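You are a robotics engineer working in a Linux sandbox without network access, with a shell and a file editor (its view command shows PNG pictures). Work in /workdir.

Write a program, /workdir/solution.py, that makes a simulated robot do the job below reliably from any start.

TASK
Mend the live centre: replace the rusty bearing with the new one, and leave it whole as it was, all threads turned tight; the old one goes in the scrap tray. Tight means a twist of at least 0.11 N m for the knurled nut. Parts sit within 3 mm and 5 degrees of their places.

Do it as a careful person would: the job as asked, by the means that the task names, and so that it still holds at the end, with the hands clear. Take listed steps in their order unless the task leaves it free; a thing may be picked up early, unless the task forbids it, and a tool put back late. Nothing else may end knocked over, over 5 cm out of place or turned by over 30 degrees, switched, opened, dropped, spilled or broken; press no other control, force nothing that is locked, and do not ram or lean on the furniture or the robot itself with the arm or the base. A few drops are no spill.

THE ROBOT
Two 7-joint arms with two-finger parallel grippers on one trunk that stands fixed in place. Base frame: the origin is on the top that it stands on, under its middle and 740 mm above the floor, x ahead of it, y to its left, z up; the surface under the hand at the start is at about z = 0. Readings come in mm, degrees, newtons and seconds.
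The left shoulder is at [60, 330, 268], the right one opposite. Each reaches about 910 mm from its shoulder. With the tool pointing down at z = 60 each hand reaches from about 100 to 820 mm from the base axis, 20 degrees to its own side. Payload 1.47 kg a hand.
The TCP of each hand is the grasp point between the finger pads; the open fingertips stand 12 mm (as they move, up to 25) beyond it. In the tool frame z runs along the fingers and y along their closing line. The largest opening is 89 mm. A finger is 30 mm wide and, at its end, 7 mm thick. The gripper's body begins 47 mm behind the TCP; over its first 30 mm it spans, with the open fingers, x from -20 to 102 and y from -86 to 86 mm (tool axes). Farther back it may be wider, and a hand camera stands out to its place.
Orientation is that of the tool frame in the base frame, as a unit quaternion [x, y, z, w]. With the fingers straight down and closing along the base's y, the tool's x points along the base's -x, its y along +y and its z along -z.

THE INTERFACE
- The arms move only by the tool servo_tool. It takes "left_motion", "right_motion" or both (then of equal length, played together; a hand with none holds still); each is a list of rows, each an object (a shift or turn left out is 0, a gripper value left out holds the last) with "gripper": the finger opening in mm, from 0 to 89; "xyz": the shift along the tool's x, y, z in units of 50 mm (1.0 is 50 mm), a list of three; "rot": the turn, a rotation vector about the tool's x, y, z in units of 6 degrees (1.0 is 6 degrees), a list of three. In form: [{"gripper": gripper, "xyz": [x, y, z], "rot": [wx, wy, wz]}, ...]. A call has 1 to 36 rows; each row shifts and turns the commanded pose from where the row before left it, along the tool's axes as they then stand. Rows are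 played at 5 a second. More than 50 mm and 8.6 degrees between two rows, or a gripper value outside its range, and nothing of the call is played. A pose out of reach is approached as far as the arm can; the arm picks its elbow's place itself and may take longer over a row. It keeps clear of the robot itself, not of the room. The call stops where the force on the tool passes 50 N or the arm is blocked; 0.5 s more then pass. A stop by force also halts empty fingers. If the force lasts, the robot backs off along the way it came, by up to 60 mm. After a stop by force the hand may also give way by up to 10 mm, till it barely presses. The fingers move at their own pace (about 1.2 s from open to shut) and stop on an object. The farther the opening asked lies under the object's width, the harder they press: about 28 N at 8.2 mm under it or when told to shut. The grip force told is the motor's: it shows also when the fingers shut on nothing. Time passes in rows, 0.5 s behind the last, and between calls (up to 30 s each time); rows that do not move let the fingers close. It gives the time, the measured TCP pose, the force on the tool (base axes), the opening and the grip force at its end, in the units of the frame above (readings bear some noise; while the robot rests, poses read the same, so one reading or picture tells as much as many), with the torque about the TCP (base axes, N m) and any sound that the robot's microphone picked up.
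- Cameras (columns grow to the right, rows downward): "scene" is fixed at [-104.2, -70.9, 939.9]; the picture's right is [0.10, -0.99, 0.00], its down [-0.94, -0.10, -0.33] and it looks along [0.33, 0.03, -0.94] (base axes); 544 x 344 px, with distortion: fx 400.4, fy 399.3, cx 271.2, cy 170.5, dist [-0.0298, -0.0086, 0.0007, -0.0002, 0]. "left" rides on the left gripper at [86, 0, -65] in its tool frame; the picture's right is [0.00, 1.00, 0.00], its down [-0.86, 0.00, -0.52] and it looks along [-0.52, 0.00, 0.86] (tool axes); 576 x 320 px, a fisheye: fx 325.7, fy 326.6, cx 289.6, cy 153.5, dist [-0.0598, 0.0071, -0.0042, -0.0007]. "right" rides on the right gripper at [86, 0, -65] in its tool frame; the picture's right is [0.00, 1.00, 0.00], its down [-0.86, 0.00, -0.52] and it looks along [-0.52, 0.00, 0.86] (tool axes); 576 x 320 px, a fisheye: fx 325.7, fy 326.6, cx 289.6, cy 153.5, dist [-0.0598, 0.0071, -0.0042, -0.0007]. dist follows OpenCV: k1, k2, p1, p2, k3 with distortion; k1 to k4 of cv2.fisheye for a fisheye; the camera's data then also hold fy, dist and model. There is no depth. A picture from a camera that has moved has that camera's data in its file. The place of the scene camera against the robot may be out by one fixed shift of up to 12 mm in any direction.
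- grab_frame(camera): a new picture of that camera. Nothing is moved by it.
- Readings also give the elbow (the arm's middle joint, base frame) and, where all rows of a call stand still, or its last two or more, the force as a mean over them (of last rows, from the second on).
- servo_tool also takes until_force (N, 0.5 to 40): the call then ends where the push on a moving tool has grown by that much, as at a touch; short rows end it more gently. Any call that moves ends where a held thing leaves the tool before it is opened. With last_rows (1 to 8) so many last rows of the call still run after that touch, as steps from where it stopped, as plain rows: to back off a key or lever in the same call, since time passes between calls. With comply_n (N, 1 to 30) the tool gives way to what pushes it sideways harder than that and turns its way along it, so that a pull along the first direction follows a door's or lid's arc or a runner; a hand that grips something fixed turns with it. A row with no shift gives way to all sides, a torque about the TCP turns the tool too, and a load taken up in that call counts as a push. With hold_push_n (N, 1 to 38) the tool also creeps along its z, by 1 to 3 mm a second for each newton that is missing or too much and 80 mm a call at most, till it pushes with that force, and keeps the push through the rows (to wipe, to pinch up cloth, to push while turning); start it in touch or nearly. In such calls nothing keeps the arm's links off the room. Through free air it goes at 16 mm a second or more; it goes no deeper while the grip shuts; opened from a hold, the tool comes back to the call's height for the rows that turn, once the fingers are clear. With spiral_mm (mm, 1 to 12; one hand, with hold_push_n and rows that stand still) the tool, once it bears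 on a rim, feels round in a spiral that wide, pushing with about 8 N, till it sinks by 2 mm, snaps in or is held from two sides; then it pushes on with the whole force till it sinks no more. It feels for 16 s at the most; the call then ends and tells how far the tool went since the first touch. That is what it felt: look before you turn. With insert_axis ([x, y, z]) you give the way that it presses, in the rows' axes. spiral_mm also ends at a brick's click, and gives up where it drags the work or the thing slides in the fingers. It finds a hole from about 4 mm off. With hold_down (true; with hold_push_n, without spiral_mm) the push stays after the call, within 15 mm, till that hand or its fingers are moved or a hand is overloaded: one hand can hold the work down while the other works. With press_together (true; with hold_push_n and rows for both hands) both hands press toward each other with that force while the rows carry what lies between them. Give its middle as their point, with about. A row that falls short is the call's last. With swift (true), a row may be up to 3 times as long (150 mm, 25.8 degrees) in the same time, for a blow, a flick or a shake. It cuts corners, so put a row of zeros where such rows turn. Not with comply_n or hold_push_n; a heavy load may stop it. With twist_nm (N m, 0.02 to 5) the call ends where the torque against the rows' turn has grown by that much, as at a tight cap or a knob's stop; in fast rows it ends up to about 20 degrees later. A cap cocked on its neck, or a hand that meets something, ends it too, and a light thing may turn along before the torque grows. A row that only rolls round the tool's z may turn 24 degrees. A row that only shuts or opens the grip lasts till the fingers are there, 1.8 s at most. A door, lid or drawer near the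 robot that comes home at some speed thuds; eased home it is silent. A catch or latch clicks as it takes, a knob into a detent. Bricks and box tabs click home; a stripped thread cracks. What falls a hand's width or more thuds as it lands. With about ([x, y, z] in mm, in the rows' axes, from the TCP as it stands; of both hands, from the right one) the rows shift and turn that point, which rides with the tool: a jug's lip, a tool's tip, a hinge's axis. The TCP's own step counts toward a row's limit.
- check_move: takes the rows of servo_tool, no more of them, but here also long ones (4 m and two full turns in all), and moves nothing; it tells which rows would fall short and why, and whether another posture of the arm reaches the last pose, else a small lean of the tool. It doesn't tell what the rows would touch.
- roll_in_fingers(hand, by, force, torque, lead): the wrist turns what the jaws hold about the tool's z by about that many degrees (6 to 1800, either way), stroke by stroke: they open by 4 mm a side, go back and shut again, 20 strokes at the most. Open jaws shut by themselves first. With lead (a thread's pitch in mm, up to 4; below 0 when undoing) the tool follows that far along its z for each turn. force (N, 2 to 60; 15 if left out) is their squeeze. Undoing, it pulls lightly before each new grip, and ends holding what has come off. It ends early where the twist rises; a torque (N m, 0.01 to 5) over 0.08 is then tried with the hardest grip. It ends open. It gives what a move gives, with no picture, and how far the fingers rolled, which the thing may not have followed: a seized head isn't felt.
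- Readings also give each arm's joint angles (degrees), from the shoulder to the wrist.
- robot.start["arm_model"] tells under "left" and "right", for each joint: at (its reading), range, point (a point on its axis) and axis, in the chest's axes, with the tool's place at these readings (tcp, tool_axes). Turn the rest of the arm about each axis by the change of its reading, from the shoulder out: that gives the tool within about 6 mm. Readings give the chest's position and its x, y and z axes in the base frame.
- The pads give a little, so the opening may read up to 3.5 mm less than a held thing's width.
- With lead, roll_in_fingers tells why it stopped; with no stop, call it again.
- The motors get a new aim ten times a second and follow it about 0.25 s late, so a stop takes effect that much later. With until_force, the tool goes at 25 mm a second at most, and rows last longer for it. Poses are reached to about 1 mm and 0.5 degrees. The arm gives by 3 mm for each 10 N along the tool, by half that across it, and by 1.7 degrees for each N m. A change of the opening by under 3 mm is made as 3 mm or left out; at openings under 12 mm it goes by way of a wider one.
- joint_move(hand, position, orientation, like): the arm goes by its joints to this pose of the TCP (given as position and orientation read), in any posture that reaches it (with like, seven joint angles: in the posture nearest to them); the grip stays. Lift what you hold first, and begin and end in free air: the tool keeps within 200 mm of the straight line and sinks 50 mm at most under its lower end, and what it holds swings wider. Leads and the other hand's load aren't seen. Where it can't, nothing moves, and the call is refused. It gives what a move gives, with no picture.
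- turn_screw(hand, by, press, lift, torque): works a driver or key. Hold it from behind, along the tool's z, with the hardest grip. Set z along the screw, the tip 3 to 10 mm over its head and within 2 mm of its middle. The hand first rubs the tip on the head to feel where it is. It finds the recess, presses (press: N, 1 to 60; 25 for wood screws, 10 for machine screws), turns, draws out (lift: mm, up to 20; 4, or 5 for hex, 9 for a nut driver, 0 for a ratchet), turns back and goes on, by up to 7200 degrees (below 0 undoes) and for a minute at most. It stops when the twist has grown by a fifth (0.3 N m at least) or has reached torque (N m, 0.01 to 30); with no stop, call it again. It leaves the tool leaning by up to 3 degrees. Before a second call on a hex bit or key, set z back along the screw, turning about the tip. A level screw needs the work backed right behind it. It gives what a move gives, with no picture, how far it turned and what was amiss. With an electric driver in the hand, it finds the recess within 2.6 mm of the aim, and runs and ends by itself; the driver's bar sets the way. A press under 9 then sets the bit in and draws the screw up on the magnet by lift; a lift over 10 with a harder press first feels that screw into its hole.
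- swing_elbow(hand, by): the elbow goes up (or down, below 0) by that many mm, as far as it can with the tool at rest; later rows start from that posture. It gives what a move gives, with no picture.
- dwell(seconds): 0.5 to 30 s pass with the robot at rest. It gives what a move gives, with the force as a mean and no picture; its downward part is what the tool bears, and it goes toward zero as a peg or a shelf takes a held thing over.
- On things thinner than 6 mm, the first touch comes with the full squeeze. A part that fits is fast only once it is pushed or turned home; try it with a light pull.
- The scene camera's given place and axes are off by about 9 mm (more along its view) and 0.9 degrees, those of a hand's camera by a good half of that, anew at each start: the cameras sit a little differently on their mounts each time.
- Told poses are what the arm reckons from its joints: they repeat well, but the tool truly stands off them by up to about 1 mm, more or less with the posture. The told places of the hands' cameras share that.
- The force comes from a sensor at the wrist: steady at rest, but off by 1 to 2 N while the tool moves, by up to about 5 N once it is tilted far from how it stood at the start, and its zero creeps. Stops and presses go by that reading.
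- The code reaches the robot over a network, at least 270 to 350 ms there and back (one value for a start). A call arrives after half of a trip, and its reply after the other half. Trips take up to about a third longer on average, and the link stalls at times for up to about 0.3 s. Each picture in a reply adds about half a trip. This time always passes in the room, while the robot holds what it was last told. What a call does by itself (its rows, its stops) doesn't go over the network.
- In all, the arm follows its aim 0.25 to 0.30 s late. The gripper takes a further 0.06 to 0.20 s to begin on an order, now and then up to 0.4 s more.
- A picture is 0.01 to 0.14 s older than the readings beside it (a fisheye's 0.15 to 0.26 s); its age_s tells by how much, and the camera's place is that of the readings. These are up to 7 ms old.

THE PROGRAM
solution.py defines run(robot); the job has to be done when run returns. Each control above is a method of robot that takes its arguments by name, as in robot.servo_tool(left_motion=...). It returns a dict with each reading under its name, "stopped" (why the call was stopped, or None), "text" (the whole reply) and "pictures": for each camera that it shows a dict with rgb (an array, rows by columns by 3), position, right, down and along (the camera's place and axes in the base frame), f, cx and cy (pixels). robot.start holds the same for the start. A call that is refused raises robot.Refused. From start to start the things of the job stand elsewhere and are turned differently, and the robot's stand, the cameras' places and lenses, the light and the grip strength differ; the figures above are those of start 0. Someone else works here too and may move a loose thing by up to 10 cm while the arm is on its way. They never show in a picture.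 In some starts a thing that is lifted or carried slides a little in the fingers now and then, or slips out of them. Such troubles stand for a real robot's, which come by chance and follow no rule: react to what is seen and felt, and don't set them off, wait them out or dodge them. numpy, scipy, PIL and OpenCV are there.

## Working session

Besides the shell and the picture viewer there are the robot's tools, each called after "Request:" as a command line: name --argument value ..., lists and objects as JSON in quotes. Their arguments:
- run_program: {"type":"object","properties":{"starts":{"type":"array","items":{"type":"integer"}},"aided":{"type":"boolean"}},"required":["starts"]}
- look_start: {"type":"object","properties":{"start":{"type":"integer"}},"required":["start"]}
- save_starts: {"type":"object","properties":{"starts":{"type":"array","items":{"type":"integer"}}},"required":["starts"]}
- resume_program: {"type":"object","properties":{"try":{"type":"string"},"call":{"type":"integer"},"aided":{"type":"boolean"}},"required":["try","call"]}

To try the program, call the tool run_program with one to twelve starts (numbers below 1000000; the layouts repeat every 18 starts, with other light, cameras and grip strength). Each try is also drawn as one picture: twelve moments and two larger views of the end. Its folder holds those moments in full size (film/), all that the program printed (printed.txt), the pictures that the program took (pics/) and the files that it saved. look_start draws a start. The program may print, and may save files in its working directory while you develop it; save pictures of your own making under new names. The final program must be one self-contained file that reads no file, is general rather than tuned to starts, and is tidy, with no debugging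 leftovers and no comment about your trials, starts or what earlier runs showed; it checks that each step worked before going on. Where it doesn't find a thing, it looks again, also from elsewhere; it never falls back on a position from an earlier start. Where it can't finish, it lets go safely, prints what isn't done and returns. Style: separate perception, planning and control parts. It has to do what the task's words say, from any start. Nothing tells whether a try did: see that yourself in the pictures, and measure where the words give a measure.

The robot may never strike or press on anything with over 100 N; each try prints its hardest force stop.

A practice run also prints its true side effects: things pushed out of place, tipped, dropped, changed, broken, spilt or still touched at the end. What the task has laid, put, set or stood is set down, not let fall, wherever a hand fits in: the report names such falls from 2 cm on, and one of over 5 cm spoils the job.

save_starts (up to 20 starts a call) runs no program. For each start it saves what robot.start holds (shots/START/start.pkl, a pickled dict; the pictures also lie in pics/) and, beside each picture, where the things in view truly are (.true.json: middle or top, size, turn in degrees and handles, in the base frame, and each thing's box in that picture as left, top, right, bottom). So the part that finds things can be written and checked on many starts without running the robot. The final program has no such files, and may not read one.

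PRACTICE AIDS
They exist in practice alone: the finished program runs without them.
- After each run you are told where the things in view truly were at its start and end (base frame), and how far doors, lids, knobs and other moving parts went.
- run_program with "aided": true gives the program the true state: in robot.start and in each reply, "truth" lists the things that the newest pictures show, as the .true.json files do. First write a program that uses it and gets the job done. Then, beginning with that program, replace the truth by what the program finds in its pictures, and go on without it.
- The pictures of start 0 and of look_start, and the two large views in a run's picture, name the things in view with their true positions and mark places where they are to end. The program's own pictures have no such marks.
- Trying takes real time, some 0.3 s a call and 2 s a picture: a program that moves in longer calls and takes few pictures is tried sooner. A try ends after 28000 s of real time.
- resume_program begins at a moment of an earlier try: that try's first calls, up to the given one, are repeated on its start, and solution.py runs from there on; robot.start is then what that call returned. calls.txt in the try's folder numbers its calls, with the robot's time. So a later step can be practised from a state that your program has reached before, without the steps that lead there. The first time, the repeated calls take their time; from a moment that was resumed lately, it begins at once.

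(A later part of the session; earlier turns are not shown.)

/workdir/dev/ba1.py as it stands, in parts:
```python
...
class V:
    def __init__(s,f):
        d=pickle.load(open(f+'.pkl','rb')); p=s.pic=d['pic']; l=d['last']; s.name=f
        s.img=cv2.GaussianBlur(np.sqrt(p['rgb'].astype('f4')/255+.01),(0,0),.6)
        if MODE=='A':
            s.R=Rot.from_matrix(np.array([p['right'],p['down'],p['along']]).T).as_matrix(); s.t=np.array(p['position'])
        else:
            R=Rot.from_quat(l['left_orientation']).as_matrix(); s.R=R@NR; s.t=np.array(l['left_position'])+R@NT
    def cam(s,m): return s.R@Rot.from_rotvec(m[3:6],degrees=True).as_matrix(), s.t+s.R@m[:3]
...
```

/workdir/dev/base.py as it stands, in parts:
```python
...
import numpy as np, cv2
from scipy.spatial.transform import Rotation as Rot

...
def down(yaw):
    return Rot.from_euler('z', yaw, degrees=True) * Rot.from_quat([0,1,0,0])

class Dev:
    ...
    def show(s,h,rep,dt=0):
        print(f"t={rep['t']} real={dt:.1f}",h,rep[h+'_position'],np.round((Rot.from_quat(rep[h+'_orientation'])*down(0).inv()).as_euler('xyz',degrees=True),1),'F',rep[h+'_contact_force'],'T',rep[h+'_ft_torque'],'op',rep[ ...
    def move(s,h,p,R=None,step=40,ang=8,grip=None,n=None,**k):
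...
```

View /workdir/pics/m.png

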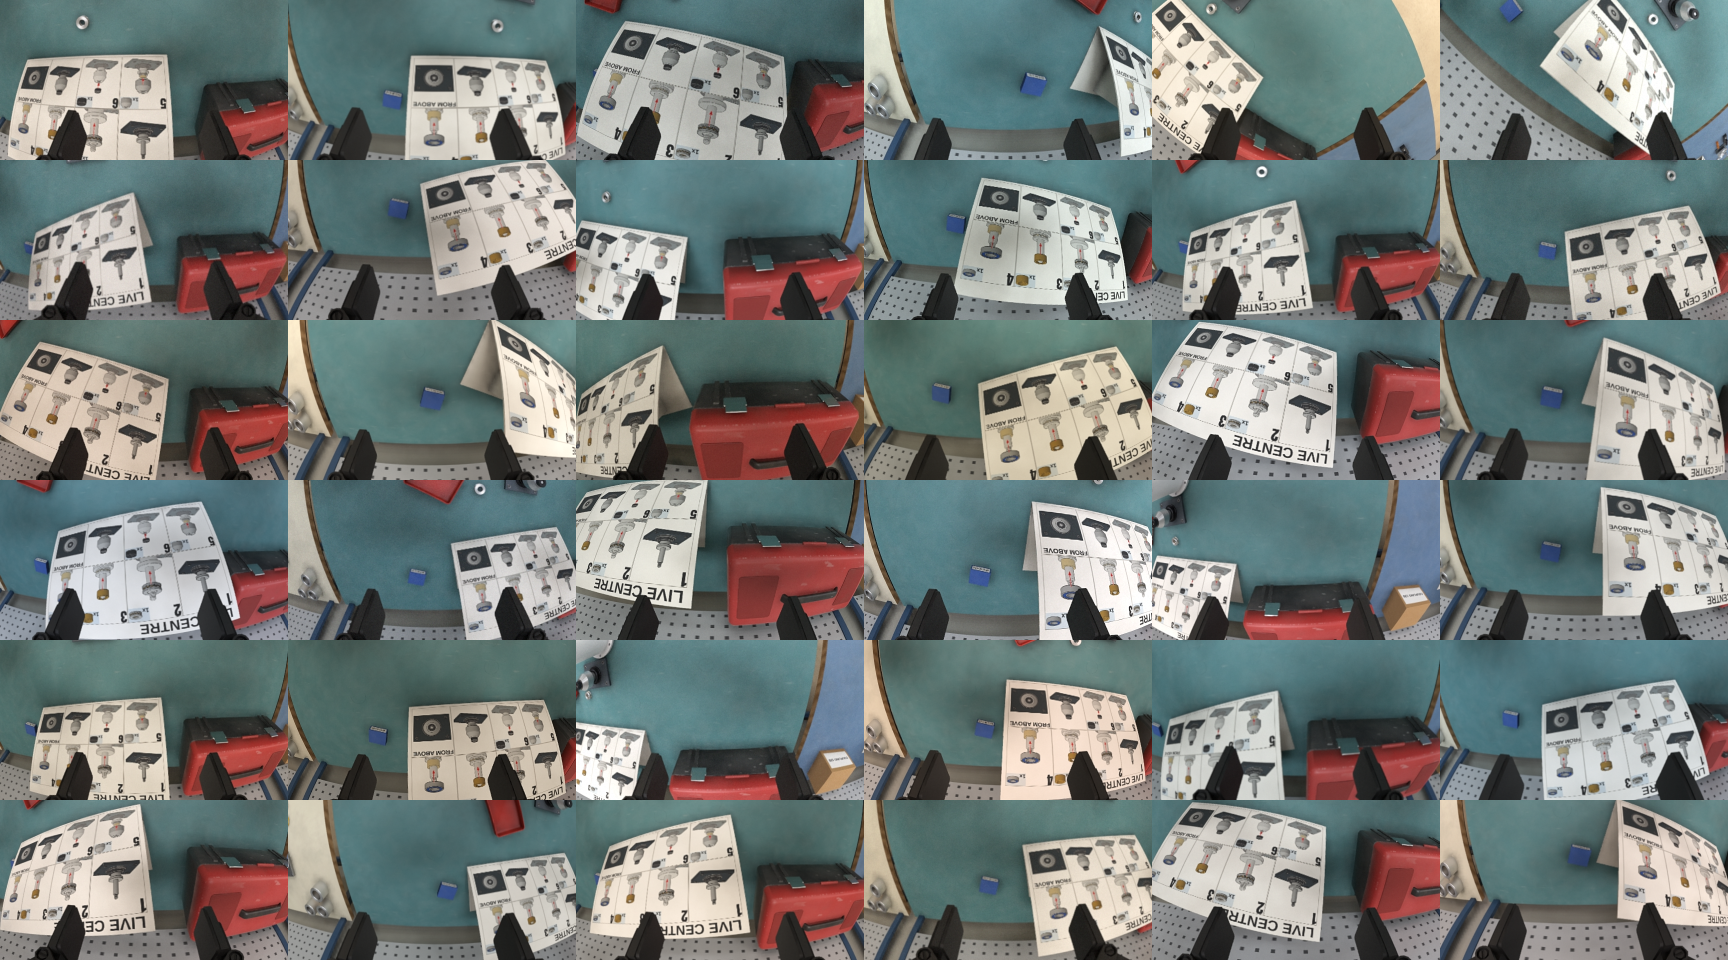

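```bash
cd /workdir; cat > src/a_model.py <<'E'
"""Mend the live centre: strip it, scrap the rusty bearing, rebuild it with the new one.

The file has five parts: the model of the things, perception, planning, control and the job.
Lengths are in mm, angles in degrees, forces in N and torques in N m.
"""
import math
from dataclasses import dataclass, replace

import cv2
import numpy as np
from scipy.spatial.transform import Rotation

# ======================================================================================
# Model: the things of the job and the hand
# ======================================================================================

UP = np.array([0.0, 0.0, 1.0])


def unit(vector):
    return vector / np.maximum(np.linalg.norm(vector, axis=-1, keepdims=True), 1e-9)


def wrap(angle):
    return (angle + 180) % 360 - 180


def direction(angle):
    """Level unit vector(s) at the given compass angle(s)."""
    angle = np.radians(angle)
    return np.stack([np.cos(angle), np.sin(angle), np.zeros_like(angle)], -1)


def bearing_of(vector):
    """Compass angle(s) of the given vector(s)."""
    return np.degrees(np.arctan2(vector[..., 1], vector[..., 0]))


def at_height(point, height):
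    return np.array([point[0], point[1], height], float)


def level_distance(a, b):
    return np.linalg.norm((np.asarray(a)[..., :2] - np.asarray(b)[..., :2]), axis=-1)


def turn_matrix(rotation_vector):
    return cv2.Rodrigues(np.radians(np.asarray(rotation_vector, float)))[0]


def axes_along(axis):
    """The shortest turn that takes the vertical to the given axis."""
    hinge = np.cross(UP, axis)
    hinge = unit(hinge) if np.linalg.norm(hinge) > 1e-6 else np.array([1.0, 0.0, 0.0])
    return turn_matrix(hinge * math.degrees(math.acos(np.clip(axis[2], -1, 1))))


@dataclass(frozen=True)
class Place:
    """Where a round part is: its middle and the direction of its axis."""
    middle: np.ndarray
    axis: np.ndarray

    @property
    def tilt(self):
        return math.degrees(math.acos(np.clip(self.axis[2], -1, 1)))


@dataclass(frozen=True)
class Outline:
    """Points on the sharp rims of a body, each with its tangent and the normals of the two faces
    that meet there. A point is 'sure' to show while a face with a telling colour is in view."""
    points: np.ndarray
    tangents: np.ndarray
    normals: np.ndarray
    sure: np.ndarray

    @staticmethod
    def of_profile(profile, count=24):
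        """From the corners (radius, height, colour of the next face) of a turned body, top first."""
        radial = direction(np.arange(count) * 360 / count)
        faces = [(unit((a[1] - b[1]) * radial + (b[0] - a[0]) * UP), a[2] is not None)
                 for a, b in zip(profile, profile[1:])]
        rims = []
        for index, (radius, height, _) in enumerate(profile):
            meeting = faces[max(index - 1, 0)], faces[min(index, len(faces) - 1)]
            rims.append(Outline(radius * radial + height * UP, np.cross(UP, radial),
                                np.stack([face[0] for face in meeting], 1),
                                np.tile([face[1] for face in meeting], (count, 1))))
        return Outline.join([rim for rim, corner in zip(rims, profile) if corner[0] > 0])

    @staticmethod
    def join(outlines):
        return Outline(*(np.concatenate(arrays) for arrays in
                         zip(*((o.points, o.tangents, o.normals, o.sure) for o in outlines))))

    def moved(self, shift, axes=np.eye(3)):
        return Outline(self.points @ axes.T + shift, self.tangents @ axes.T, self.normals @ axes.T, self.sure)

    def only(self, keep):
        return Outline(self.points[keep], self.tangents[keep], self.normals[keep], self.sure[keep])


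class Part:
    """A round part of the live centre. Its own frame lies in its middle, z along its axis."""

    def __init__(self, name, width, seat, colour, profile, tips=2.0, reversible=True):
        self.name, self.width, self.seat, self.colour = name, width, seat, colour
        self.tips = tips  # how far above its underside the fingertips end
        self.reversible = reversible
        self.radius = width / 2
        self.height = profile[0][1]
        self.profile = [(radius, height - self.height / 2, face) for radius, height, face in profile]
        self.outline = Outline.of_profile(self.profile)
        radial = direction(np.arange(12) * 30.0)
        faces = [(a, b) for a, b in zip(self.profile, self.profile[1:]) if a[2]]
        self.skin = np.concatenate([(a[0] + b[0]) / 2 * radial + (a[1] + b[1]) / 2 * UP for a, b in faces])
        self.skin_normals = np.concatenate([unit((a[1] - b[1]) * radial + (b[0] - a[0]) * UP) for a, b in faces])

    def depth(self, axis):
        """How far its lowest point lies under its middle when its axis points this way."""
        side = math.sqrt(max(0.0, 1 - axis[2] ** 2))
        return max(radius * side - height * axis[2] for radius, height, _ in self.profile)

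    def seated(self, spindle):
        return Place(at_height(spindle, self.seat + self.height / 2), UP)


def ring_profile(bore, radius, height, face, wall):
    return [(bore, height, face), (radius, height, wall), (radius, 0, face), (bore, 0, None)]


NEW = Part('new bearing', 32, 50, 'steel', ring_profile(7.5, 16, 12, 'steel', None))
RUSTY = Part('rusty bearing', 32, 50, 'rust', ring_profile(7.5, 16, 12, 'rust', 'rust'))
SLEEVE = Part('brass sleeve', 24, 62, 'brass', ring_profile(7.6, 12, 14, 'brass', 'brass'))
SEALED = Part('sealed bearing', 35, 76, 'blue',
              [(7.5, 11, None), (10.2, 11, 'blue'), (15, 11, None), (17.5, 11, None),
               (17.5, 0, None), (15, 0, 'blue'), (10.2, 0, None), (7.5, 0, None)])
CONE = Part('steel cone', 57, 51, 'steel',
            [(7.8, 47, 'steel'), (17.6, 47, None), (28.5, 27.7, None), (28.5, 0, 'steel'), (18, 0, None)],
            tips=4.0, reversible=False)
NUT = Part('knurled nut', 27, 99, 'black', ring_profile(5.2, 13.3, 16, 'black', 'black'), tips=2.5)

# The fixed stand: plate, bolts, flange, collar and shaft. Solids are (radius, bottom, top).
PLATE_SIZE, PLATE_TOP = (124, 96), 10
BOLTS, BOLT_RADIUS, BOLT_TOP = (50, 36), 5.5, 14
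STAND_SOLIDS = [(32, 10, 14), (22, 14, 50), (7.5, 50, 98), (5, 98, 111.5)]
SHOULDER_TOP, TIP_TOP = 98, 111.5
THREAD_PITCH, THREAD_LENGTH = 1.5, 10
TRAY_SIZE, TRAY_FLOOR, TRAY_TOP = (140, 100), 4, 28

FULL_OPENING = 89
FINGER_HALF_WIDTH = 15
CAMERA_OFFSET = 86


def finger_reach(opening):
    """How far the fingertips stand beyond the TCP: the fingers ride on swinging links."""
    return math.sqrt(55 ** 2 - (35.465 - (FULL_OPENING - opening) / 2) ** 2) - 30.04


def tool_axes(heading, lean=0.0):
    """Axes of a hand that points down with its camera toward `heading`. It leans about its closing
    line, the camera's side rising for a lean above zero."""
    level = direction(np.asarray(heading, float))
    cos, sin = (f(np.radians(lean))[..., None] for f in (np.cos, np.sin))
    x, z = cos * level + sin * UP, sin * level - cos * UP
    return np.stack([x, np.cross(z, x), z], -1)


@dataclass(frozen=True)
class Pose:
    """A pose of the hand with its closing line level."""
    tcp: np.ndarray
    heading: float
    lean: float = 0.0

    @property
    def axes(self):
        return tool_axes(self.heading, self.lean)

    def shifted(self, shift):
        return replace(self, tcp=self.tcp + shift)

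    def at_height(self, height):
        return replace(self, tcp=at_height(self.tcp, height))


@dataclass(frozen=True)
class Hold:
    """A part in the fingers; `place` is in the tool frame."""
    part: Part
    place: Place

    @property
    def upright_lean(self):
        """The lean of the hand at which the part stands upright."""
        return math.degrees(math.atan2(self.place.axis[0], -self.place.axis[2]))

    def pose_for(self, middle, heading, lean):
        """The pose of the hand that puts the middle of the part at the given point."""
        return Pose(middle - tool_axes(heading, lean) @ self.place.middle, heading, lean)


@dataclass(frozen=True)
class Rectangle:
    middle: np.ndarray
    angle: float
    size: tuple

    def distance(self, points):
        """Level distance from its border, below zero inside."""
        offset = np.asarray(points)[..., :2] - self.middle[:2]
        sides = direction(np.array([self.angle, self.angle + 90.0]))[:, :2]
        excess = np.abs(offset @ sides.T) - np.array(self.size) / 2
        return np.linalg.norm(np.maximum(excess, 0), axis=-1) + np.minimum(excess.max(-1), 0)
E
cat > src/b_perception.py <<'E'


# ======================================================================================
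# Perception: pictures of the hand cameras in, places of things out
# ======================================================================================

def ramp(value, zero, one):
    return np.clip((value - zero) / (one - zero), 0, 1)


class Camera:
    """What is learnt about one hand camera: the colour of the mat in it, and how it sits on its
    mount (a shift and a turn in its own axes)."""

    def __init__(self):
        self.mat_colour = np.array([-0.32, 0.01, 4.7])
        self.mount = np.zeros(6)


class View:
    """One fisheye picture with its colour classes and edges."""

    def __init__(self, picture, camera, tcp, axes, opening, hold=None):
        self.camera, self.tcp, self.axes = camera, tcp, axes
        self.told_place = np.array(picture['position'], float)
        self.told_axes = Rotation.from_matrix(np.array([picture[k] for k in ('right', 'down', 'along')]).T).as_matrix()
        self.focal = np.array([picture['f'], picture['fy']])
        self.centre = np.array([picture['cx'], picture['cy']])
        self.distortion = np.array(picture['dist'], float)
        rgb = np.asarray(picture['rgb'], np.float32)
        self.colours = self._classify(rgb)
        self.tones = cv2.GaussianBlur(np.sqrt(rgb / 255 + 0.01), (0, 0), 0.6)
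        across, along = (cv2.Sobel(self.tones, cv2.CV_32F, *order) / 8 for order in ((1, 0), (0, 1)))
        tensor = np.dstack([(a * b).sum(-1) for a, b in ((across, across), (across, along), (along, along))])
        self.edge_tensor = cv2.GaussianBlur(tensor, (0, 0), 0.7)
        self.everywhere = np.pad(np.ones(np.subtract(rgb.shape[:2], 6), np.float32), 3)
        self.beyond_hand = self.everywhere * self._not_hand(opening, hold)

    def _classify(self, rgb):
        """Colour classes from 0 to 1. The mat gives the white balance and the brightness."""
        logs = np.log(cv2.GaussianBlur(rgb, (0, 0), 0.8) + 4)
        tints = np.dstack([logs[..., 0] - logs[..., 1], logs[..., 2] - logs[..., 1], logs[..., 1]])
        teal = (np.abs(tints - self.camera.mat_colour) < (0.16, 0.16, 0.9)).all(-1)
        if teal.mean() > 0.1:
            self.camera.mat_colour = np.median(tints[teal], 0)
        red, blue, light = np.moveaxis(tints - self.camera.mat_colour + (-0.32, 0.01, 0), -1, 0).astype(np.float32)
        neutral = ramp(red, -0.22, -0.14) * ramp(red, 0.3, 0.2) * ramp(np.abs(blue), 0.3, 0.2)
        return {
            'mat': ramp(np.abs(red + 0.32), 0.14, 0.1) * ramp(np.abs(blue - 0.01), 0.09, 0.06) * ramp(light, -1.2, -1),
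            'red': ramp(red, 0.5, 0.7) * ramp(blue, -0.35, -0.2),
            'rust': ramp(red + 0.35 * blue, 0.1, 0.25) * ramp(blue, -0.2, -0.35),
            'brass': ramp(red + 0.35 * blue, 0.25, 0.1) * ramp(blue, -0.3, -0.5),
            'blue': ramp(blue, 0.15, 0.3) * ramp(red, 0.15, 0),
            'steel': neutral * ramp(light, -0.6, -0.3),
            'grey': neutral * ramp(light, 0.3, 0.1),
            'black': neutral * ramp(light, -0.2, -0.45),
        }

    def _not_hand(self, opening, hold):
        """Zero where the fingers, or what they hold, hide the room."""
        tip, inner = finger_reach(opening) + 3, opening / 2 - 3
        bodies = [[(x, side * (inner + y), z) for x in (-19, 19) for y, z in ((0, tip), (14, tip), (0, -30), (45, -30))]
                  for side in (-1, 1)]
        if hold:
            bodies.append(1.15 * hold.part.outline.points @ axes_along(hold.place.axis).T + hold.place.middle)
        mask = np.ones(self.tones.shape[:2], np.uint8)
        for body in bodies:
            pixels = self.project(np.array(body, float) @ self.axes.T + self.tcp)
            cv2.fillConvexPoly(mask, cv2.convexHull(np.round(pixels).astype(np.int32)), 0)
        return mask

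    def pose(self, mount=None):
        mount = self.camera.mount if mount is None else mount
        return self.told_place + self.told_axes @ mount[:3], self.told_axes @ turn_matrix(mount[3:])

    @property
    def eye(self):
        return self.pose()[0]

    def project(self, points, mount=None):
        eye, axes = self.pose(mount)
        local = (points - eye) @ axes
        off_axis = np.hypot(local[..., 0], local[..., 1]) + 1e-9
        angle = np.minimum(np.arctan2(off_axis, local[..., 2]), 1.4)
        bent = angle * np.polyval([*self.distortion[::-1], 1], angle ** 2)
        return local[..., :2] * (bent / off_axis)[..., None] * self.focal + self.centre

    def on_level(self, pixels, height):
        """Where the rays through these pixels meet the level at this height."""
        eye, axes = self.pose()
        bent = (pixels - self.centre) / self.focal
        size = angle = np.linalg.norm(bent, axis=-1, keepdims=True)
        for _ in range(6):
            angle = size / np.polyval([*self.distortion[::-1], 1], angle ** 2)
        rays = np.concatenate([unit(bent) * np.sin(angle), np.cos(angle)], -1) @ axes.T
        return eye + rays * (height - eye[2]) / np.minimum(rays[..., 2:], -1e-3)

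    def pixels_per_mm(self, point):
        return self.focal[0] / np.linalg.norm(point - self.eye, axis=-1)

    @staticmethod
    def sample(image, pixels, interpolation=cv2.INTER_LINEAR):
        """The values of an image at an array of pixels of any shape; zero outside."""
        flat = pixels.reshape(-1, 2).astype(np.float32)
        block = np.pad(flat, ((0, 1024 - len(flat) % 1024), (0, 0))).reshape(-1, 1024, 2)
        values = cv2.remap(image, block, None, interpolation)
        return values.reshape(-1, *image.shape[2:])[:len(flat)].reshape(pixels.shape[:-1] + image.shape[2:])

    def trace(self, outline, shifts=np.zeros(3), held=False):
        """Pixels and pixel normals of an outline, which of its points are in view and which are sure."""
        points = outline.points + shifts[..., None, :]
        pixels = self.project(points)
        tangents = unit(self.project(points + 0.1 * outline.tangents) - pixels)
        facing = np.einsum('...mk,mfk->...mf', unit(self.eye - points), outline.normals) > 0.12
        shown = self.sample(self.everywhere if held else self.beyond_hand, pixels) > 0.99
        return pixels, tangents[..., ::-1] * (1, -1), shown & facing.any(-1), shown & (facing & outline.sure).any(-1)

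    def edge_strength(self, pixels, normals):
        """From 0 to 1: how clearly an edge with these normals runs through these pixels."""
        xx, xy, yy = np.moveaxis(self.sample(self.edge_tensor, pixels), -1, 0)
        across = xx * normals[..., 0] ** 2 + 2 * xy * normals[..., 0] * normals[..., 1] + yy * normals[..., 1] ** 2
        excess = np.maximum(np.sqrt(np.abs(across)) - np.sqrt(np.abs(xx + yy - across)), 0)
        return excess / (excess + 0.025)

    def nearest_edges(self, pixels, normals, span):
        """For each pixel the offset along its normal to the best edge within the span, and a weight."""
        offsets = np.arange(-span - 1, span + 1.01, 0.5)
        tones = self.sample(self.tones, pixels[:, None] + offsets[:, None] * normals[:, None], cv2.INTER_CUBIC)
        slope, offsets = np.linalg.norm(tones[:, 2:] - tones[:, :-2], axis=-1), offsets[2:-2]
        before, middle, after = slope[:, :-2], slope[:, 1:-1], slope[:, 2:]
        peaks = middle * ((middle >= after) & (middle > before))
        best = np.arange(len(pixels)), np.argmax(peaks * np.exp(-1.1 * (offsets / span) ** 2), 1)
        bend = np.minimum(before[best] - 2 * middle[best] + after[best], -1e-9)
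        return offsets[best[1]] + np.clip((before[best] - after[best]) / (4 * bend), -0.25, 0.25), ramp(peaks[best], 0.01, 0.04)


# ---- fitting outlines to edges --------------------------------------------------------

def grid(*ranges):
    """All combinations of the values in the ranges, one to a row."""
    return np.stack(np.meshgrid(*ranges, indexing='ij'), -1).reshape(-1, len(ranges)).astype(float)


def around(span, step):
    count = round(span / step)
    return np.arange(-count, count + 1) * step


def outline_scores(view, outline, shifts, held=False):
    """How well the outline lies on edges, for each of many shifts."""
    pixels, normals, shown, sure = view.trace(outline, shifts, held)
    weights = 0.25 * shown + 0.75 * sure
    return (weights * view.edge_strength(pixels, normals)).sum(-1) / (weights.sum(-1) + 4)


def fit_edges(layout, start, expected, spread, spans=(3, 2, 1.5, 1.5), held=False):
    """Fit parameters so that outlines lie on the edges of pictures.

    layout(parameters) gives a list of (view, outline, mount or None); `expected` and `spread` are
    the prior. Returns the parameters and the share of the sure points that found an edge."""
    def misses(parameters):
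        return np.concatenate([((view.project(outline.points, mount) - edge) * normal).sum(-1)
                               for (view, outline, mount), (edge, normal, _, _) in zip(layout(parameters), matches)])

    parameters, spread = np.array(start, float), np.array(spread, float)
    for span in spans:
        matches = []
        for view, outline, mount in layout(parameters):
            _, normals, shown, sure = view.trace(outline, held=held)
            pixels = view.project(outline.points, mount)
            offsets, weights = view.nearest_edges(pixels, normals, span)
            matches.append((pixels + offsets[:, None] * normals, normals, weights * (0.5 * shown + 0.5 * sure), sure))
        weights, sure = (np.concatenate([match[k] for match in matches]) for k in (2, 3))
        miss = misses(parameters)
        slopes = np.stack([(misses(parameters + step) - miss) / 0.02 for step in 0.02 * np.eye(len(parameters))], 1)
        for scale in (span, span / 2, span / 4):
            trust = weights / (1 + (miss / max(scale, 0.4)) ** 2)
            step = np.linalg.solve(slopes.T @ (slopes * trust[:, None]) + np.diag(spread ** -2),
                                   (expected - parameters) / spread ** 2 - slopes.T @ (trust * miss))
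            parameters, miss = parameters + step, miss + slopes @ step
    return parameters, float((weights * ramp(np.abs(miss), 1.2, 0.6))[sure].sum() / (sure.sum() + 2))


# ---- the stand and the stack on it ----------------------------------------------------

@dataclass(frozen=True)
class Stand:
    """The place of the spindle's axis and the turn of its plate."""
    middle: np.ndarray
    angle: float

    @property
    def plate(self):
        return Rectangle(self.middle, self.angle, PLATE_SIZE)

    def hides(self, stack, eye, points):
        """Whether the stand, or a part on it, lies between the eye and each point."""
        heights = np.arange(PLATE_TOP + 0.5, 120, 1.0)
        radii = np.zeros_like(heights)
        for radius, bottom, top in STAND_SOLIDS:
            radii = np.maximum(radii, radius * ((heights > bottom) & (heights < top)))
        for part in stack:
            wall = np.array([corner[:2] for corner in part.profile if corner[0] > 0.5 * part.radius][::-1])
            own = heights - part.seat - part.height / 2
            radii = np.maximum(radii, np.interp(own, wall[:, 1], wall[:, 0]) * (np.abs(own) < part.height / 2))
        share = (heights - points[:, 2:]) / (eye[2] - points[:, 2:])
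        rays = points[:, None] + share[..., None] * (eye - points)[:, None]
        return ((heights > points[:, 2:] + 0.4) & (level_distance(rays, self.middle) < radii - 0.3)).any(1)

    def outline(self, stack, eye):
        """What shows of the stand and its stack from this eye, about the foot of the spindle."""
        def disc(radius, top, count):
            return Outline.of_profile([(0, top, 'any'), (radius, top, None)], count)

        turn = turn_matrix(UP * self.angle)
        pieces = [disc(BOLT_RADIUS, BOLT_TOP, 12).moved(turn @ (x * BOLTS[0], y * BOLTS[1], 0))
                  for x in (-1, 1) for y in (-1, 1)]
        pieces += [disc(radius, top, 24) for radius, _, top in STAND_SOLIDS[:2]]
        pieces += [part.outline.moved(part.seated(np.zeros(2)).middle) for part in stack]
        whole = Outline.join(pieces)
        return whole.only(~self.hides(stack, eye, whole.points + at_height(self.middle, 0)))


def align_stand(view, stand, stack, span):
    """Find the stand near the given one in one picture. Returns it with the quality of the fit;
    the height of its middle tells how far the picture's heights are out."""
    step = 1.6 / view.pixels_per_mm(at_height(stand.middle, 50))
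    for shifts, turns in ((grid(around(span, step), around(span, step), [0]), [0]),
                          (grid(*[around(2 * step, step)] * 2, around(span / 2, 2 * step)), around(min(span, 12), 1.5))):
        trials = [replace(stand, angle=stand.angle + turn) for turn in turns]
        scores = np.array([outline_scores(view, trial.outline(stack, view.eye), stand.middle + shifts) for trial in trials])
        turn, shift = np.unravel_index(np.argmax(scores), scores.shape)
        stand = Stand(stand.middle + shifts[shift], trials[turn].angle)
    outline, start = stand.outline(stack, view.eye), np.r_[stand.middle, 0]
    found, quality = fit_edges(lambda p: [(view, outline.moved(p[:3], turn_matrix(UP * p[3])), None)],
                               start, start * (1, 1, 0, 1), (span, span, span / 2, span / 2))
    return Stand(found[:3], stand.angle + found[3]), quality


def calibrate(camera, sightings, stack):
    """Fit the camera's mount and the stand together, from (view, stand as that view shows it) pairs."""
    stand = Stand(at_height(np.mean([seen.middle for _, seen in sightings], 0), 0),
                  float(np.median([seen.angle for _, seen in sightings])))
    spread = np.array([4, 4, 4, 0.6, 0.6, 0.6, 20, 20, 5])
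    expected = np.r_[np.zeros(6), stand.middle[:2], 0]
    outlines = [stand.outline(stack, view.eye) for view, _ in sightings]
    targets = [view.project(outline.moved(seen.middle, turn_matrix(UP * (seen.angle - stand.angle))).points)
               for (view, seen), outline in zip(sightings, outlines)]

    def layout(p):
        return [(view, outline.moved(at_height(p[6:], 0), turn_matrix(UP * p[8])), p[:6])
                for (view, _), outline in zip(sightings, outlines)]

    def misses(p):
        return np.concatenate([(view.project(outline.points, mount) - target).ravel() / 3
                               for (view, outline, mount), target in zip(layout(p), targets)] + [(p - expected) / spread])

    rough = least_squares(misses, expected, loss='soft_l1').x
    found, quality = fit_edges(layout, rough, expected, spread)
    camera.mount = found[:6]
    return Stand(at_height(found[6:], 0), stand.angle + found[8]), quality


# ---- the bench from above -------------------------------------------------------------

class BenchMap:
    """A plan of the bench, gathered from pictures: where bare mat was seen, and how things look."""
    CELL, CORNER, SHAPE = 4.0, np.array([-300.0, -1100.0]), (320, 550)

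    def __init__(self):
        self.cells = self.CORNER + self.CELL * grid(*map(np.arange, self.SHAPE)).reshape(*self.SHAPE, 2)
        self.mat = np.zeros(self.SHAPE, bool)

    def rectify(self, view, colour, height):
        """A colour class of a picture laid on the level at this height, and where it is known."""
        points = np.dstack([self.cells, np.full(self.SHAPE, height)])
        pixels = view.project(points)
        known = view.sample(view.beyond_hand, pixels) * (level_distance(points, view.eye) < 1.7 * view.eye[2])
        return view.sample(view.colours[colour], pixels) * known, known

    def add(self, view):
        seen = (self.rectify(view, 'mat', 0)[0] > 0.5).astype(np.uint8)
        self.mat |= cv2.morphologyEx(seen, cv2.MORPH_OPEN, np.ones((3, 3), np.uint8)) > 0

    def lookup(self, layer, points):
        index = (np.asarray(points)[..., :2] - self.CORNER) / self.CELL
        return View.sample(layer.astype(np.float32, copy=False), index[..., ::-1])

    def find_rectangle(self, views, colour, height, size, near=None):
        """The best rectangle of this colour and size with mat around it, and a score up to 1."""
        def evidence(name, level):
            amount, known = np.sum([self.rectify(view, name, level) for view in views], 0)
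            return amount / np.maximum(known, 1e-3), np.minimum(known, 1)

        (inside, known), (mat, _) = evidence(colour, height), evidence('mat', height / 2)
        filling, border = (known * (2 * inside - 1)).astype(np.float32), (known * (mat - inside)).astype(np.float32)
        allowed = True if near is None else level_distance(self.cells, near) < 260
        offsets = grid(*[around(112, self.CELL)] * 2).reshape(57, 57, 2)
        best = None, -1.0
        for angle in np.arange(0.0, 180, 5):
            distance = Rectangle(np.zeros(2), angle, size).distance(offsets)
            core, band = distance < 0, (distance > 4) & (distance < 24)
            scores = allowed * (cv2.filter2D(filling, -1, core / core.sum()) + cv2.filter2D(border, -1, band / band.sum())) / 2
            cell = np.unravel_index(np.argmax(scores), self.SHAPE)
            if scores[cell] > best[1]:
                best = Rectangle(at_height(self.cells[cell], 0), angle, size), float(scores[cell])
        return best


# ---- loose parts ----------------------------------------------------------------------

def colour_scores(view, part, middles, axes, held=False):
    """How much of the part's skin shows the part's colour, for each of many middles."""
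    points = middles[..., None, :] + part.skin @ axes.T
    pixels = view.project(points)
    facing = (unit(view.eye - points) * (part.skin_normals @ axes.T)).sum(-1)
    weights = ramp(facing, 0.15, 0.4) * view.sample(view.everywhere if held else view.beyond_hand, pixels)
    return (weights * view.sample(view.colours[part.colour], pixels)).sum(-1) / (weights.sum(-1) + 0.5)


def rough_places(view, part, trials, count, held=False):
    """The best few of many trial places, given as (middles, axis) pairs, no two of them alike."""
    ranked = []
    for middles, axis in trials:
        axes = axes_along(axis)
        colour = colour_scores(view, part, middles, axes, held)
        keep = np.argsort(-colour)[:min(4000, (colour > 0.35).sum())]
        if len(keep):
            scores = colour[keep] * outline_scores(view, part.outline.moved(np.zeros(3), axes), middles[keep], held)
            ranked += [(scores[i], Place(middles[keep[i]], axis)) for i in np.argsort(-scores)[:200]]
    chosen = []
    for _, place in sorted(ranked, key=lambda entry: -entry[0]):
        if all(np.linalg.norm(place.middle - other.middle) > 4 or place.axis @ other.axis < 0.9 for other in chosen):
            chosen.append(place)
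            if len(chosen) == count:
                break
    return chosen


def refine_place(views, part, start, spread, expected=None, frame=np.eye(3), held=False, stand=None):
    """Fit a part's place to the edges in the pictures. `spread` is how far it may be from the expected
    place: along the axes of `frame`, then about them. Returns the place and its quality up to 1."""
    expected = expected or start
    base = axes_along(start.axis)
    outlines = [part.outline if stand is None else
                part.outline.only(~stand.hides([], view.eye, part.outline.moved(start.middle, base).points)) for view in views]

    def placed(p):
        return start.middle + frame @ p[:3], turn_matrix(frame @ p[3:]) @ base

    prior = np.r_[(expected.middle - start.middle) @ frame, np.degrees(np.cross(start.axis, expected.axis)) @ frame]
    found, edges = fit_edges(lambda p: [(view, outline.moved(*placed(p)), None) for view, outline in zip(views, outlines)],
                             np.zeros(6), prior, spread, held=held)
    middle, axes = placed(found)
    colour = np.mean([colour_scores(view, part, middle, axes, held) for view in views])
    return Place(middle, axes[:, 2]), edges * float(ramp(colour, 0.2, 0.7))


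def best_of(fits):
    return max(fits, key=lambda fit: fit[1], default=(None, 0.0))


def resting_axes(part):
    """The ways a part can lie other than upright: leaning on something, on its side or upside down."""
    tilts = (25, 55, 90) if part.reversible else (20, 90, 120)
    axes = [math.cos(math.radians(tilt)) * UP + math.sin(math.radians(tilt)) * direction(angle)
            for tilt in tilts for angle in np.arange(0.0, 180 if tilt == 90 and part.reversible else 360, 30 if tilt < 40 else 18)]
    return axes + ([] if part.reversible else [-UP])


def find_lying(view, part, floors, axes=(UP,)):
    """Look for a loose part in one picture. `floors` lists (height, test) for the levels it may lie on;
    the test tells which points belong to that level."""
    colour = cv2.blur(view.colours[part.colour] * view.beyond_hand, (5, 5))
    reach = 2 * round(part.radius * view.pixels_per_mm(at_height(view.tcp, 0))) + 1
    rows, columns = np.nonzero(cv2.dilate(colour, np.ones((reach, reach), np.uint8))[::2, ::2] > 0.5)
    pixels = 2.0 * np.c_[columns, rows]
    trials = []
    for height, contains in floors:
        pixels_here = pixels[contains(view.on_level(pixels, height + part.height / 2))]
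        trials += [(view.on_level(pixels_here, height + part.depth(axis)), axis) for axis in axes if len(pixels_here)]
    upright = len(axes) == 1
    spread = (5, 5, 0.5, 0.1, 0.1, 0.1) if upright else (5, 5, 2, 15, 15, 15)
    return best_of(refine_place([view], part, place, spread) for place in rough_places(view, part, trials, 3 if upright else 8))


def find_on_shaft(view, part, stand):
    """Look for a part anywhere along the spindle, from its seat to the very tip."""
    heights = np.arange(part.seat, TIP_TOP + 1, 0.8) + part.height / 2
    middles = at_height(stand.middle, 0) + grid(around(1, 1), around(1, 1), heights)
    return best_of(refine_place([view], part, place, (1, 1, 3, 4, 4, 0.1), stand=stand)
                   for place in rough_places(view, part, [(middles, UP)], 3))


def find_in_hand(view, hold):
    """Measure how the held part sits in the fingers: it may have slid, or turned about the closing line."""
    expected = Place(view.tcp + view.axes @ hold.place.middle, view.axes @ hold.place.axis)
    middles = expected.middle + grid(around(8, 0.8), around(0.8, 0.8), np.arange(-4, 14, 0.8)) @ view.axes.T
    trials = [(middles, turn_matrix(view.axes[:, 1] * turn) @ expected.axis) for turn in around(21, 7)]
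    starts = [expected] + rough_places(view, hold.part, trials, 2, held=True)
    fits = [refine_place([view], hold.part, start, (3, 1, 2, 1, 5, 1), expected, view.axes, held=True) for start in starts]
    place, quality = fits[0] if fits[0][1] > best_of(fits)[1] - 0.05 else best_of(fits)
    return Hold(hold.part, Place((place.middle - view.tcp) @ view.axes, place.axis @ view.axes)), quality
E
sed -i 's/^from scipy.spatial.transform import Rotation/from scipy.optimize import least_squares\nfrom scipy.spatial.transform import Rotation/' src/a_model.py
cat > dev/off.py <<'E'
import pickle,glob,time,sys,os,json
import numpy as np
for f in ('a_model','b_perception'): exec(compile(open(f'/workdir/src/{f}.py').read(),f,'exec'))
np.set_printoptions(suppress=True,linewidth=220,precision=2)
def load(f,cam,hand=None,hold=None):
    d=pickle.load(open(f if f.endswith('.pkl') else f+'.pkl','rb')); l=d['last']
    if hand is None: hand=min(('left','right'),key=lambda h:np.linalg.norm(np.array(l[h+'_position'])-d['pic']['position']))
    if isinstance(cam,dict): cam=cam[hand]
    v=View(d['pic'],cam,np.array(l[hand+'_position']),Rotation.from_quat(l[hand+'_orientation']).as_matrix(),l[hand+'_opening'],hold)
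    v.rgb=d['pic']['rgb']; v.hand=hand; v.name=os.path.basename(f); v.opening=l[hand+'_opening']
    t=d.get('truth') or []; v.truth={x['name']:x for x in (t['things'] if isinstance(t,dict) else t)}
    return v
def draw(v,outlines,sc=2,held=False,crop=None):
    im=cv2.resize(v.rgb[:,:,::-1],None,fx=sc,fy=sc,interpolation=cv2.INTER_CUBIC)
    for o in outlines:
        px,n,sh,su=v.trace(o,held=held)
        for u,a,b in zip(px,sh,su):
            if a: cv2.circle(im,tuple(np.round(u*sc+(sc-1)/2).astype(int)),1,(0,0,255) if b else (0,255,255),-1)
    if crop is not None:
        c=np.round(v.project(np.array(crop[0]))*sc).astype(int); h=crop[1]
        im=np.pad(im,((h,h),(h,h),(0,0))); c=np.clip(c,0,[576*sc,320*sc]); im=im[c[1]:c[1]+2*h,c[0]:c[0]+2*h].copy()
    cv2.putText(im,v.name[-24:],(4,14),0,.45,(0,255,255),1)
    return im
def sheet(ims,cols,name='/workdir/pics/m.png'):
    ims=list(ims)
    while len(ims)%cols: ims.append(ims[0]*0)
    cv2.imwrite(name,np.vstack([np.hstack(ims[i:i+cols]) for i in range(0,len(ims),cols)]))
def pout(part,pl): return part.outline.moved(pl.middle,axes_along(pl.axis))
E
cat > dev/t1.py <<'E'
exec(open('/workdir/dev/off.py').read())
ims=[]
for run in ('012_start1','012_start2','012_start11'):
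    cams={'left':Camera(),'right':Camera()}; t=time.time()
    vs=[load(f,cams) for f in sorted(glob.glob(f'runs/{run}/sv_*.pkl'))]
    T={}
    for v in vs: T.update(v.truth)
    m=BenchMap()
    for v in vs: m.add(v)
    print(run,'load',round(time.time()-t,1)); t=time.time()
    pl,s=m.find_rectangle(vs,'grey',10,PLATE_SIZE); print(pl,s,T['knurled nut']['centre'],round(time.time()-t,1))
    tr,s=m.find_rectangle(vs,'red',14,TRAY_SIZE); print(tr,s,T['scrap tray']['centre'],T['scrap tray']['yaw'])
    ims.append(np.dstack([m.mat*np.uint8(255)]*3))
    t=time.time()
    near=cv2.blur(m.mat.astype('f4'),(15,15))>.6
    for v in vs:
        p,q=find_lying(v,NEW,[(0,lambda P:m.lookup(near,P)>.5)])
        if p: print('  ',v.name,p.middle,round(q,2),end=';')
    print(T['new bearing']['centre'],round(time.time()-t,1))
    if run.endswith('11'): continue
    stand=Stand(pl.middle,pl.angle); S=[]; t=time.time()
    for f in sorted(glob.glob(f'runs/{run}/c_*.pkl'))[::-1]:
        v=load(f,cams); st,q=align_stand(v,stand,[CONE,NUT],16); print(v.name,st,round(q,2)); S.append((v,st))
    print(round(time.time()-t,1)); t=time.time()
    st,q=calibrate(S[0][0].camera,S,[CONE,NUT]); print(st,q,S[0][0].camera.mount,round(time.time()-t,1))
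    sheet([draw(v,[st.outline([CONE,NUT],v.eye).moved(st.middle)],crop=(at_height(st.middle,50),240)) for v,_ in S[:8:2]+S[-4:]],4,'pics/m2.png')
sheet(ims,3)
E
python3 dev/t1.py
```

```text
012_start1 load 0.5
Rectangle(middle=array([ 176., -108.,    0.]), angle=np.float64(90.0), size=(124, 96)) 0.6720647811889648 [175.0, -110.0, 107.0] 0.8
Rectangle(middle=array([ 264., -336.,    0.]), angle=np.float64(65.0), size=(140, 100)) 0.6962312459945679 [260.0, -341.0, 14.0] -116.0
   sv_left_0.pkl [ 653.18 -518.75    5.95] 0.73;   sv_left_1.pkl [704.53 -93.24   5.99] 0.66;   sv_left_2.pkl [ 309.5  -146.12    6.01] 0.96;   sv_left_3.pkl [ 314.35 -141.3     6.01] 0.96;   sv_left_4.pkl [ 312.64 -134.44    5.99] 0.94;   sv_right_0.pkl [ 321.16 -135.99    6.  ] 0.96;   sv_right_1.pkl [ 315.55 -124.47    6.01] 0.96;   sv_right_2.pkl [ 304.89 -123.82    6.02] 0.96;   sv_right_3.pkl [ 198.61 -152.89    5.99] 0.5;   sv_right_4.pkl [-136.28 -608.      6.  ] 0.2;[309.0, -140.0, 6.0] 0.8
c_330.pkl Stand(middle=array([ 173.74, -116.13,    4.12]), angle=np.float64(90.11045008529524)) 0.75
c_250_100.pkl Stand(middle=array([ 179.97, -107.44,    3.93]), angle=np.float64(89.98980767423434)) 0.85
c_250_0.pkl Stand(middle=array([ 174.7 , -115.47,    3.74]), angle=np.float64(89.89414160532279)) 0.75
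c_150_50.pkl Stand(middle=array([ 179.66, -111.66,    3.5 ]), angle=np.float64(89.8196291784625)) 0.63
c_150_100.pkl Stand(middle=array([ 179.41, -107.04,    2.82]), angle=np.float64(89.8525297707722)) 0.71
c_150_0.pkl Stand(middle=array([ 175.86, -114.77,    2.8 ]), angle=np.float64(89.49487068283757)) 0.64
c_150_-50.pkl Stand(middle=array([ 171.79, -113.6 ,    1.87]), angle=np.float64(89.38277465964698)) 0.62
c_150_-100.pkl Stand(middle=array([ 169.15, -110.11,    2.28]), angle=np.float64(89.9017579009168)) 0.57
1.8
Stand(middle=array([ 174.03, -109.29,    0.  ]), angle=np.float64(90.15480938416444)) 0.7506570674181765 [ 1.71  2.63  4.87 -0.26 -0.5  -0.33] 0.1
012_start2 load 0.4
Rectangle(middle=array([324., 292.,   0.]), angle=np.float64(45.0), size=(124, 96)) 0.8242361545562744 [329.0, 293.0, 107.0] 0.7Traceback (most recent call last):
  File "/workdir/dev/t1.py", line 12, in <module>
    tr,s=m.find_rectangle(vs,'red',14,TRAY_SIZE); print(tr,s,T['scrap tray']['centre'],T['scrap tray']['yaw'])
                                                             ~^^^^^^^^^^^^^^
KeyError: 'scrap tray'
```

```bash
cd /workdir; sed -i "s/print(tr,s,T\['scrap tray'\]\['centre'\],T\['scrap tray'\]\['yaw'\])/print(tr,s,T['centre scrap']['top'],T['centre scrap']['yaw'])/; s/print(v.name,st,round(q,2))/print(v.name,st.middle,round(st.angle,1),round(q,2),end='; ')/" dev/t1.py; python3 dev/t1.py | tail -n +8
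```

```text
Rectangle(middle=array([324., 292.,   0.]), angle=np.float64(45.0), size=(124, 96)) 0.8242361545562744 [329.0, 293.0, 107.0] 0.8
Rectangle(middle=array([112., 136.,   0.]), angle=np.float64(110.0), size=(140, 100)) 0.7059643268585205 [116.0, 138.0, 4.0] 111.0
   sv_left_0.pkl [374.66 215.86   5.96] 0.93;   sv_left_1.pkl [376.34 221.66   5.97] 0.94;   sv_left_2.pkl [380.95 223.44   6.  ] 0.96;   sv_left_3.pkl [122.78 344.83   6.  ] 0.42;   sv_left_4.pkl [617.65 975.61   6.01] 0.44;   sv_right_0.pkl [376.92 222.05   5.99] 0.95;   sv_right_1.pkl [801.31 168.57   6.01] 0.5;   sv_right_2.pkl [ 104.02 -288.27    6.01] 0.43;   sv_right_3.pkl [379.81 215.96   5.99] 0.96;   sv_right_4.pkl [376.84 215.82   6.  ] 0.92;[379.0, 218.0, 6.0] 0.9
c_330.pkl [331.9  294.51  -0.98] 44.8 0.75; c_250_100.pkl [328.   294.62  -1.  ] 45.1 0.76; c_250_0.pkl [331.45 293.97   0.31] 44.8 0.78; c_250_-100.pkl [330.05 290.66  -0.91] 44.9 0.74; c_150_50.pkl [329.8  293.72  -1.93] 45.4 0.66; c_150_100.pkl [328.83 293.71  -1.9 ] 45.2 0.64; c_150_0.pkl [330.68 292.96  -1.59] 45.0 0.67; c_150_-50.pkl [330.28 292.02  -1.48] 45.3 0.57; c_150_-100.pkl [329.29 291.83  -1.95] 45.4 0.61; 2.1
Stand(middle=array([329.23, 292.83,   0.  ]), angle=np.float64(44.83254803787959)) 0.7567391979264184 [-0.73  0.93 -1.41 -0.32  0.4   0.24] 0.1
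012_start11 load 0.4
Rectangle(middle=array([176., 292.,   0.]), angle=np.float64(90.0), size=(124, 96)) 0.6642842292785645 [175.0, 290.0, 107.0] 0.9
Rectangle(middle=array([208.,  84.,   0.]), angle=np.float64(150.0), size=(140, 100)) 0.7138502597808838 [211.0, 85.0, 4.0] 147.0
   sv_left_0.pkl [293.56 251.7    6.02] 0.91;   sv_left_1.pkl [-22.43 306.85   5.98] 0.59;   sv_left_2.pkl [-27.98 319.5    5.97] 0.61;   sv_left_3.pkl [288.33 275.02   5.96] 0.91;   sv_left_4.pkl [ 62.15 997.03   6.  ] 0.3;   sv_right_0.pkl [685.47 497.96   5.99] 0.54;   sv_right_1.pkl [585.44  78.2    6.01] 0.49;   sv_right_2.pkl [ 74.88 384.35   5.99] 0.49;   sv_right_3.pkl [285.57 270.37   5.99] 0.92;   sv_right_4.pkl [286.51 268.38   5.97] 0.94;[286.0, 268.0, 6.0] 0.8
```

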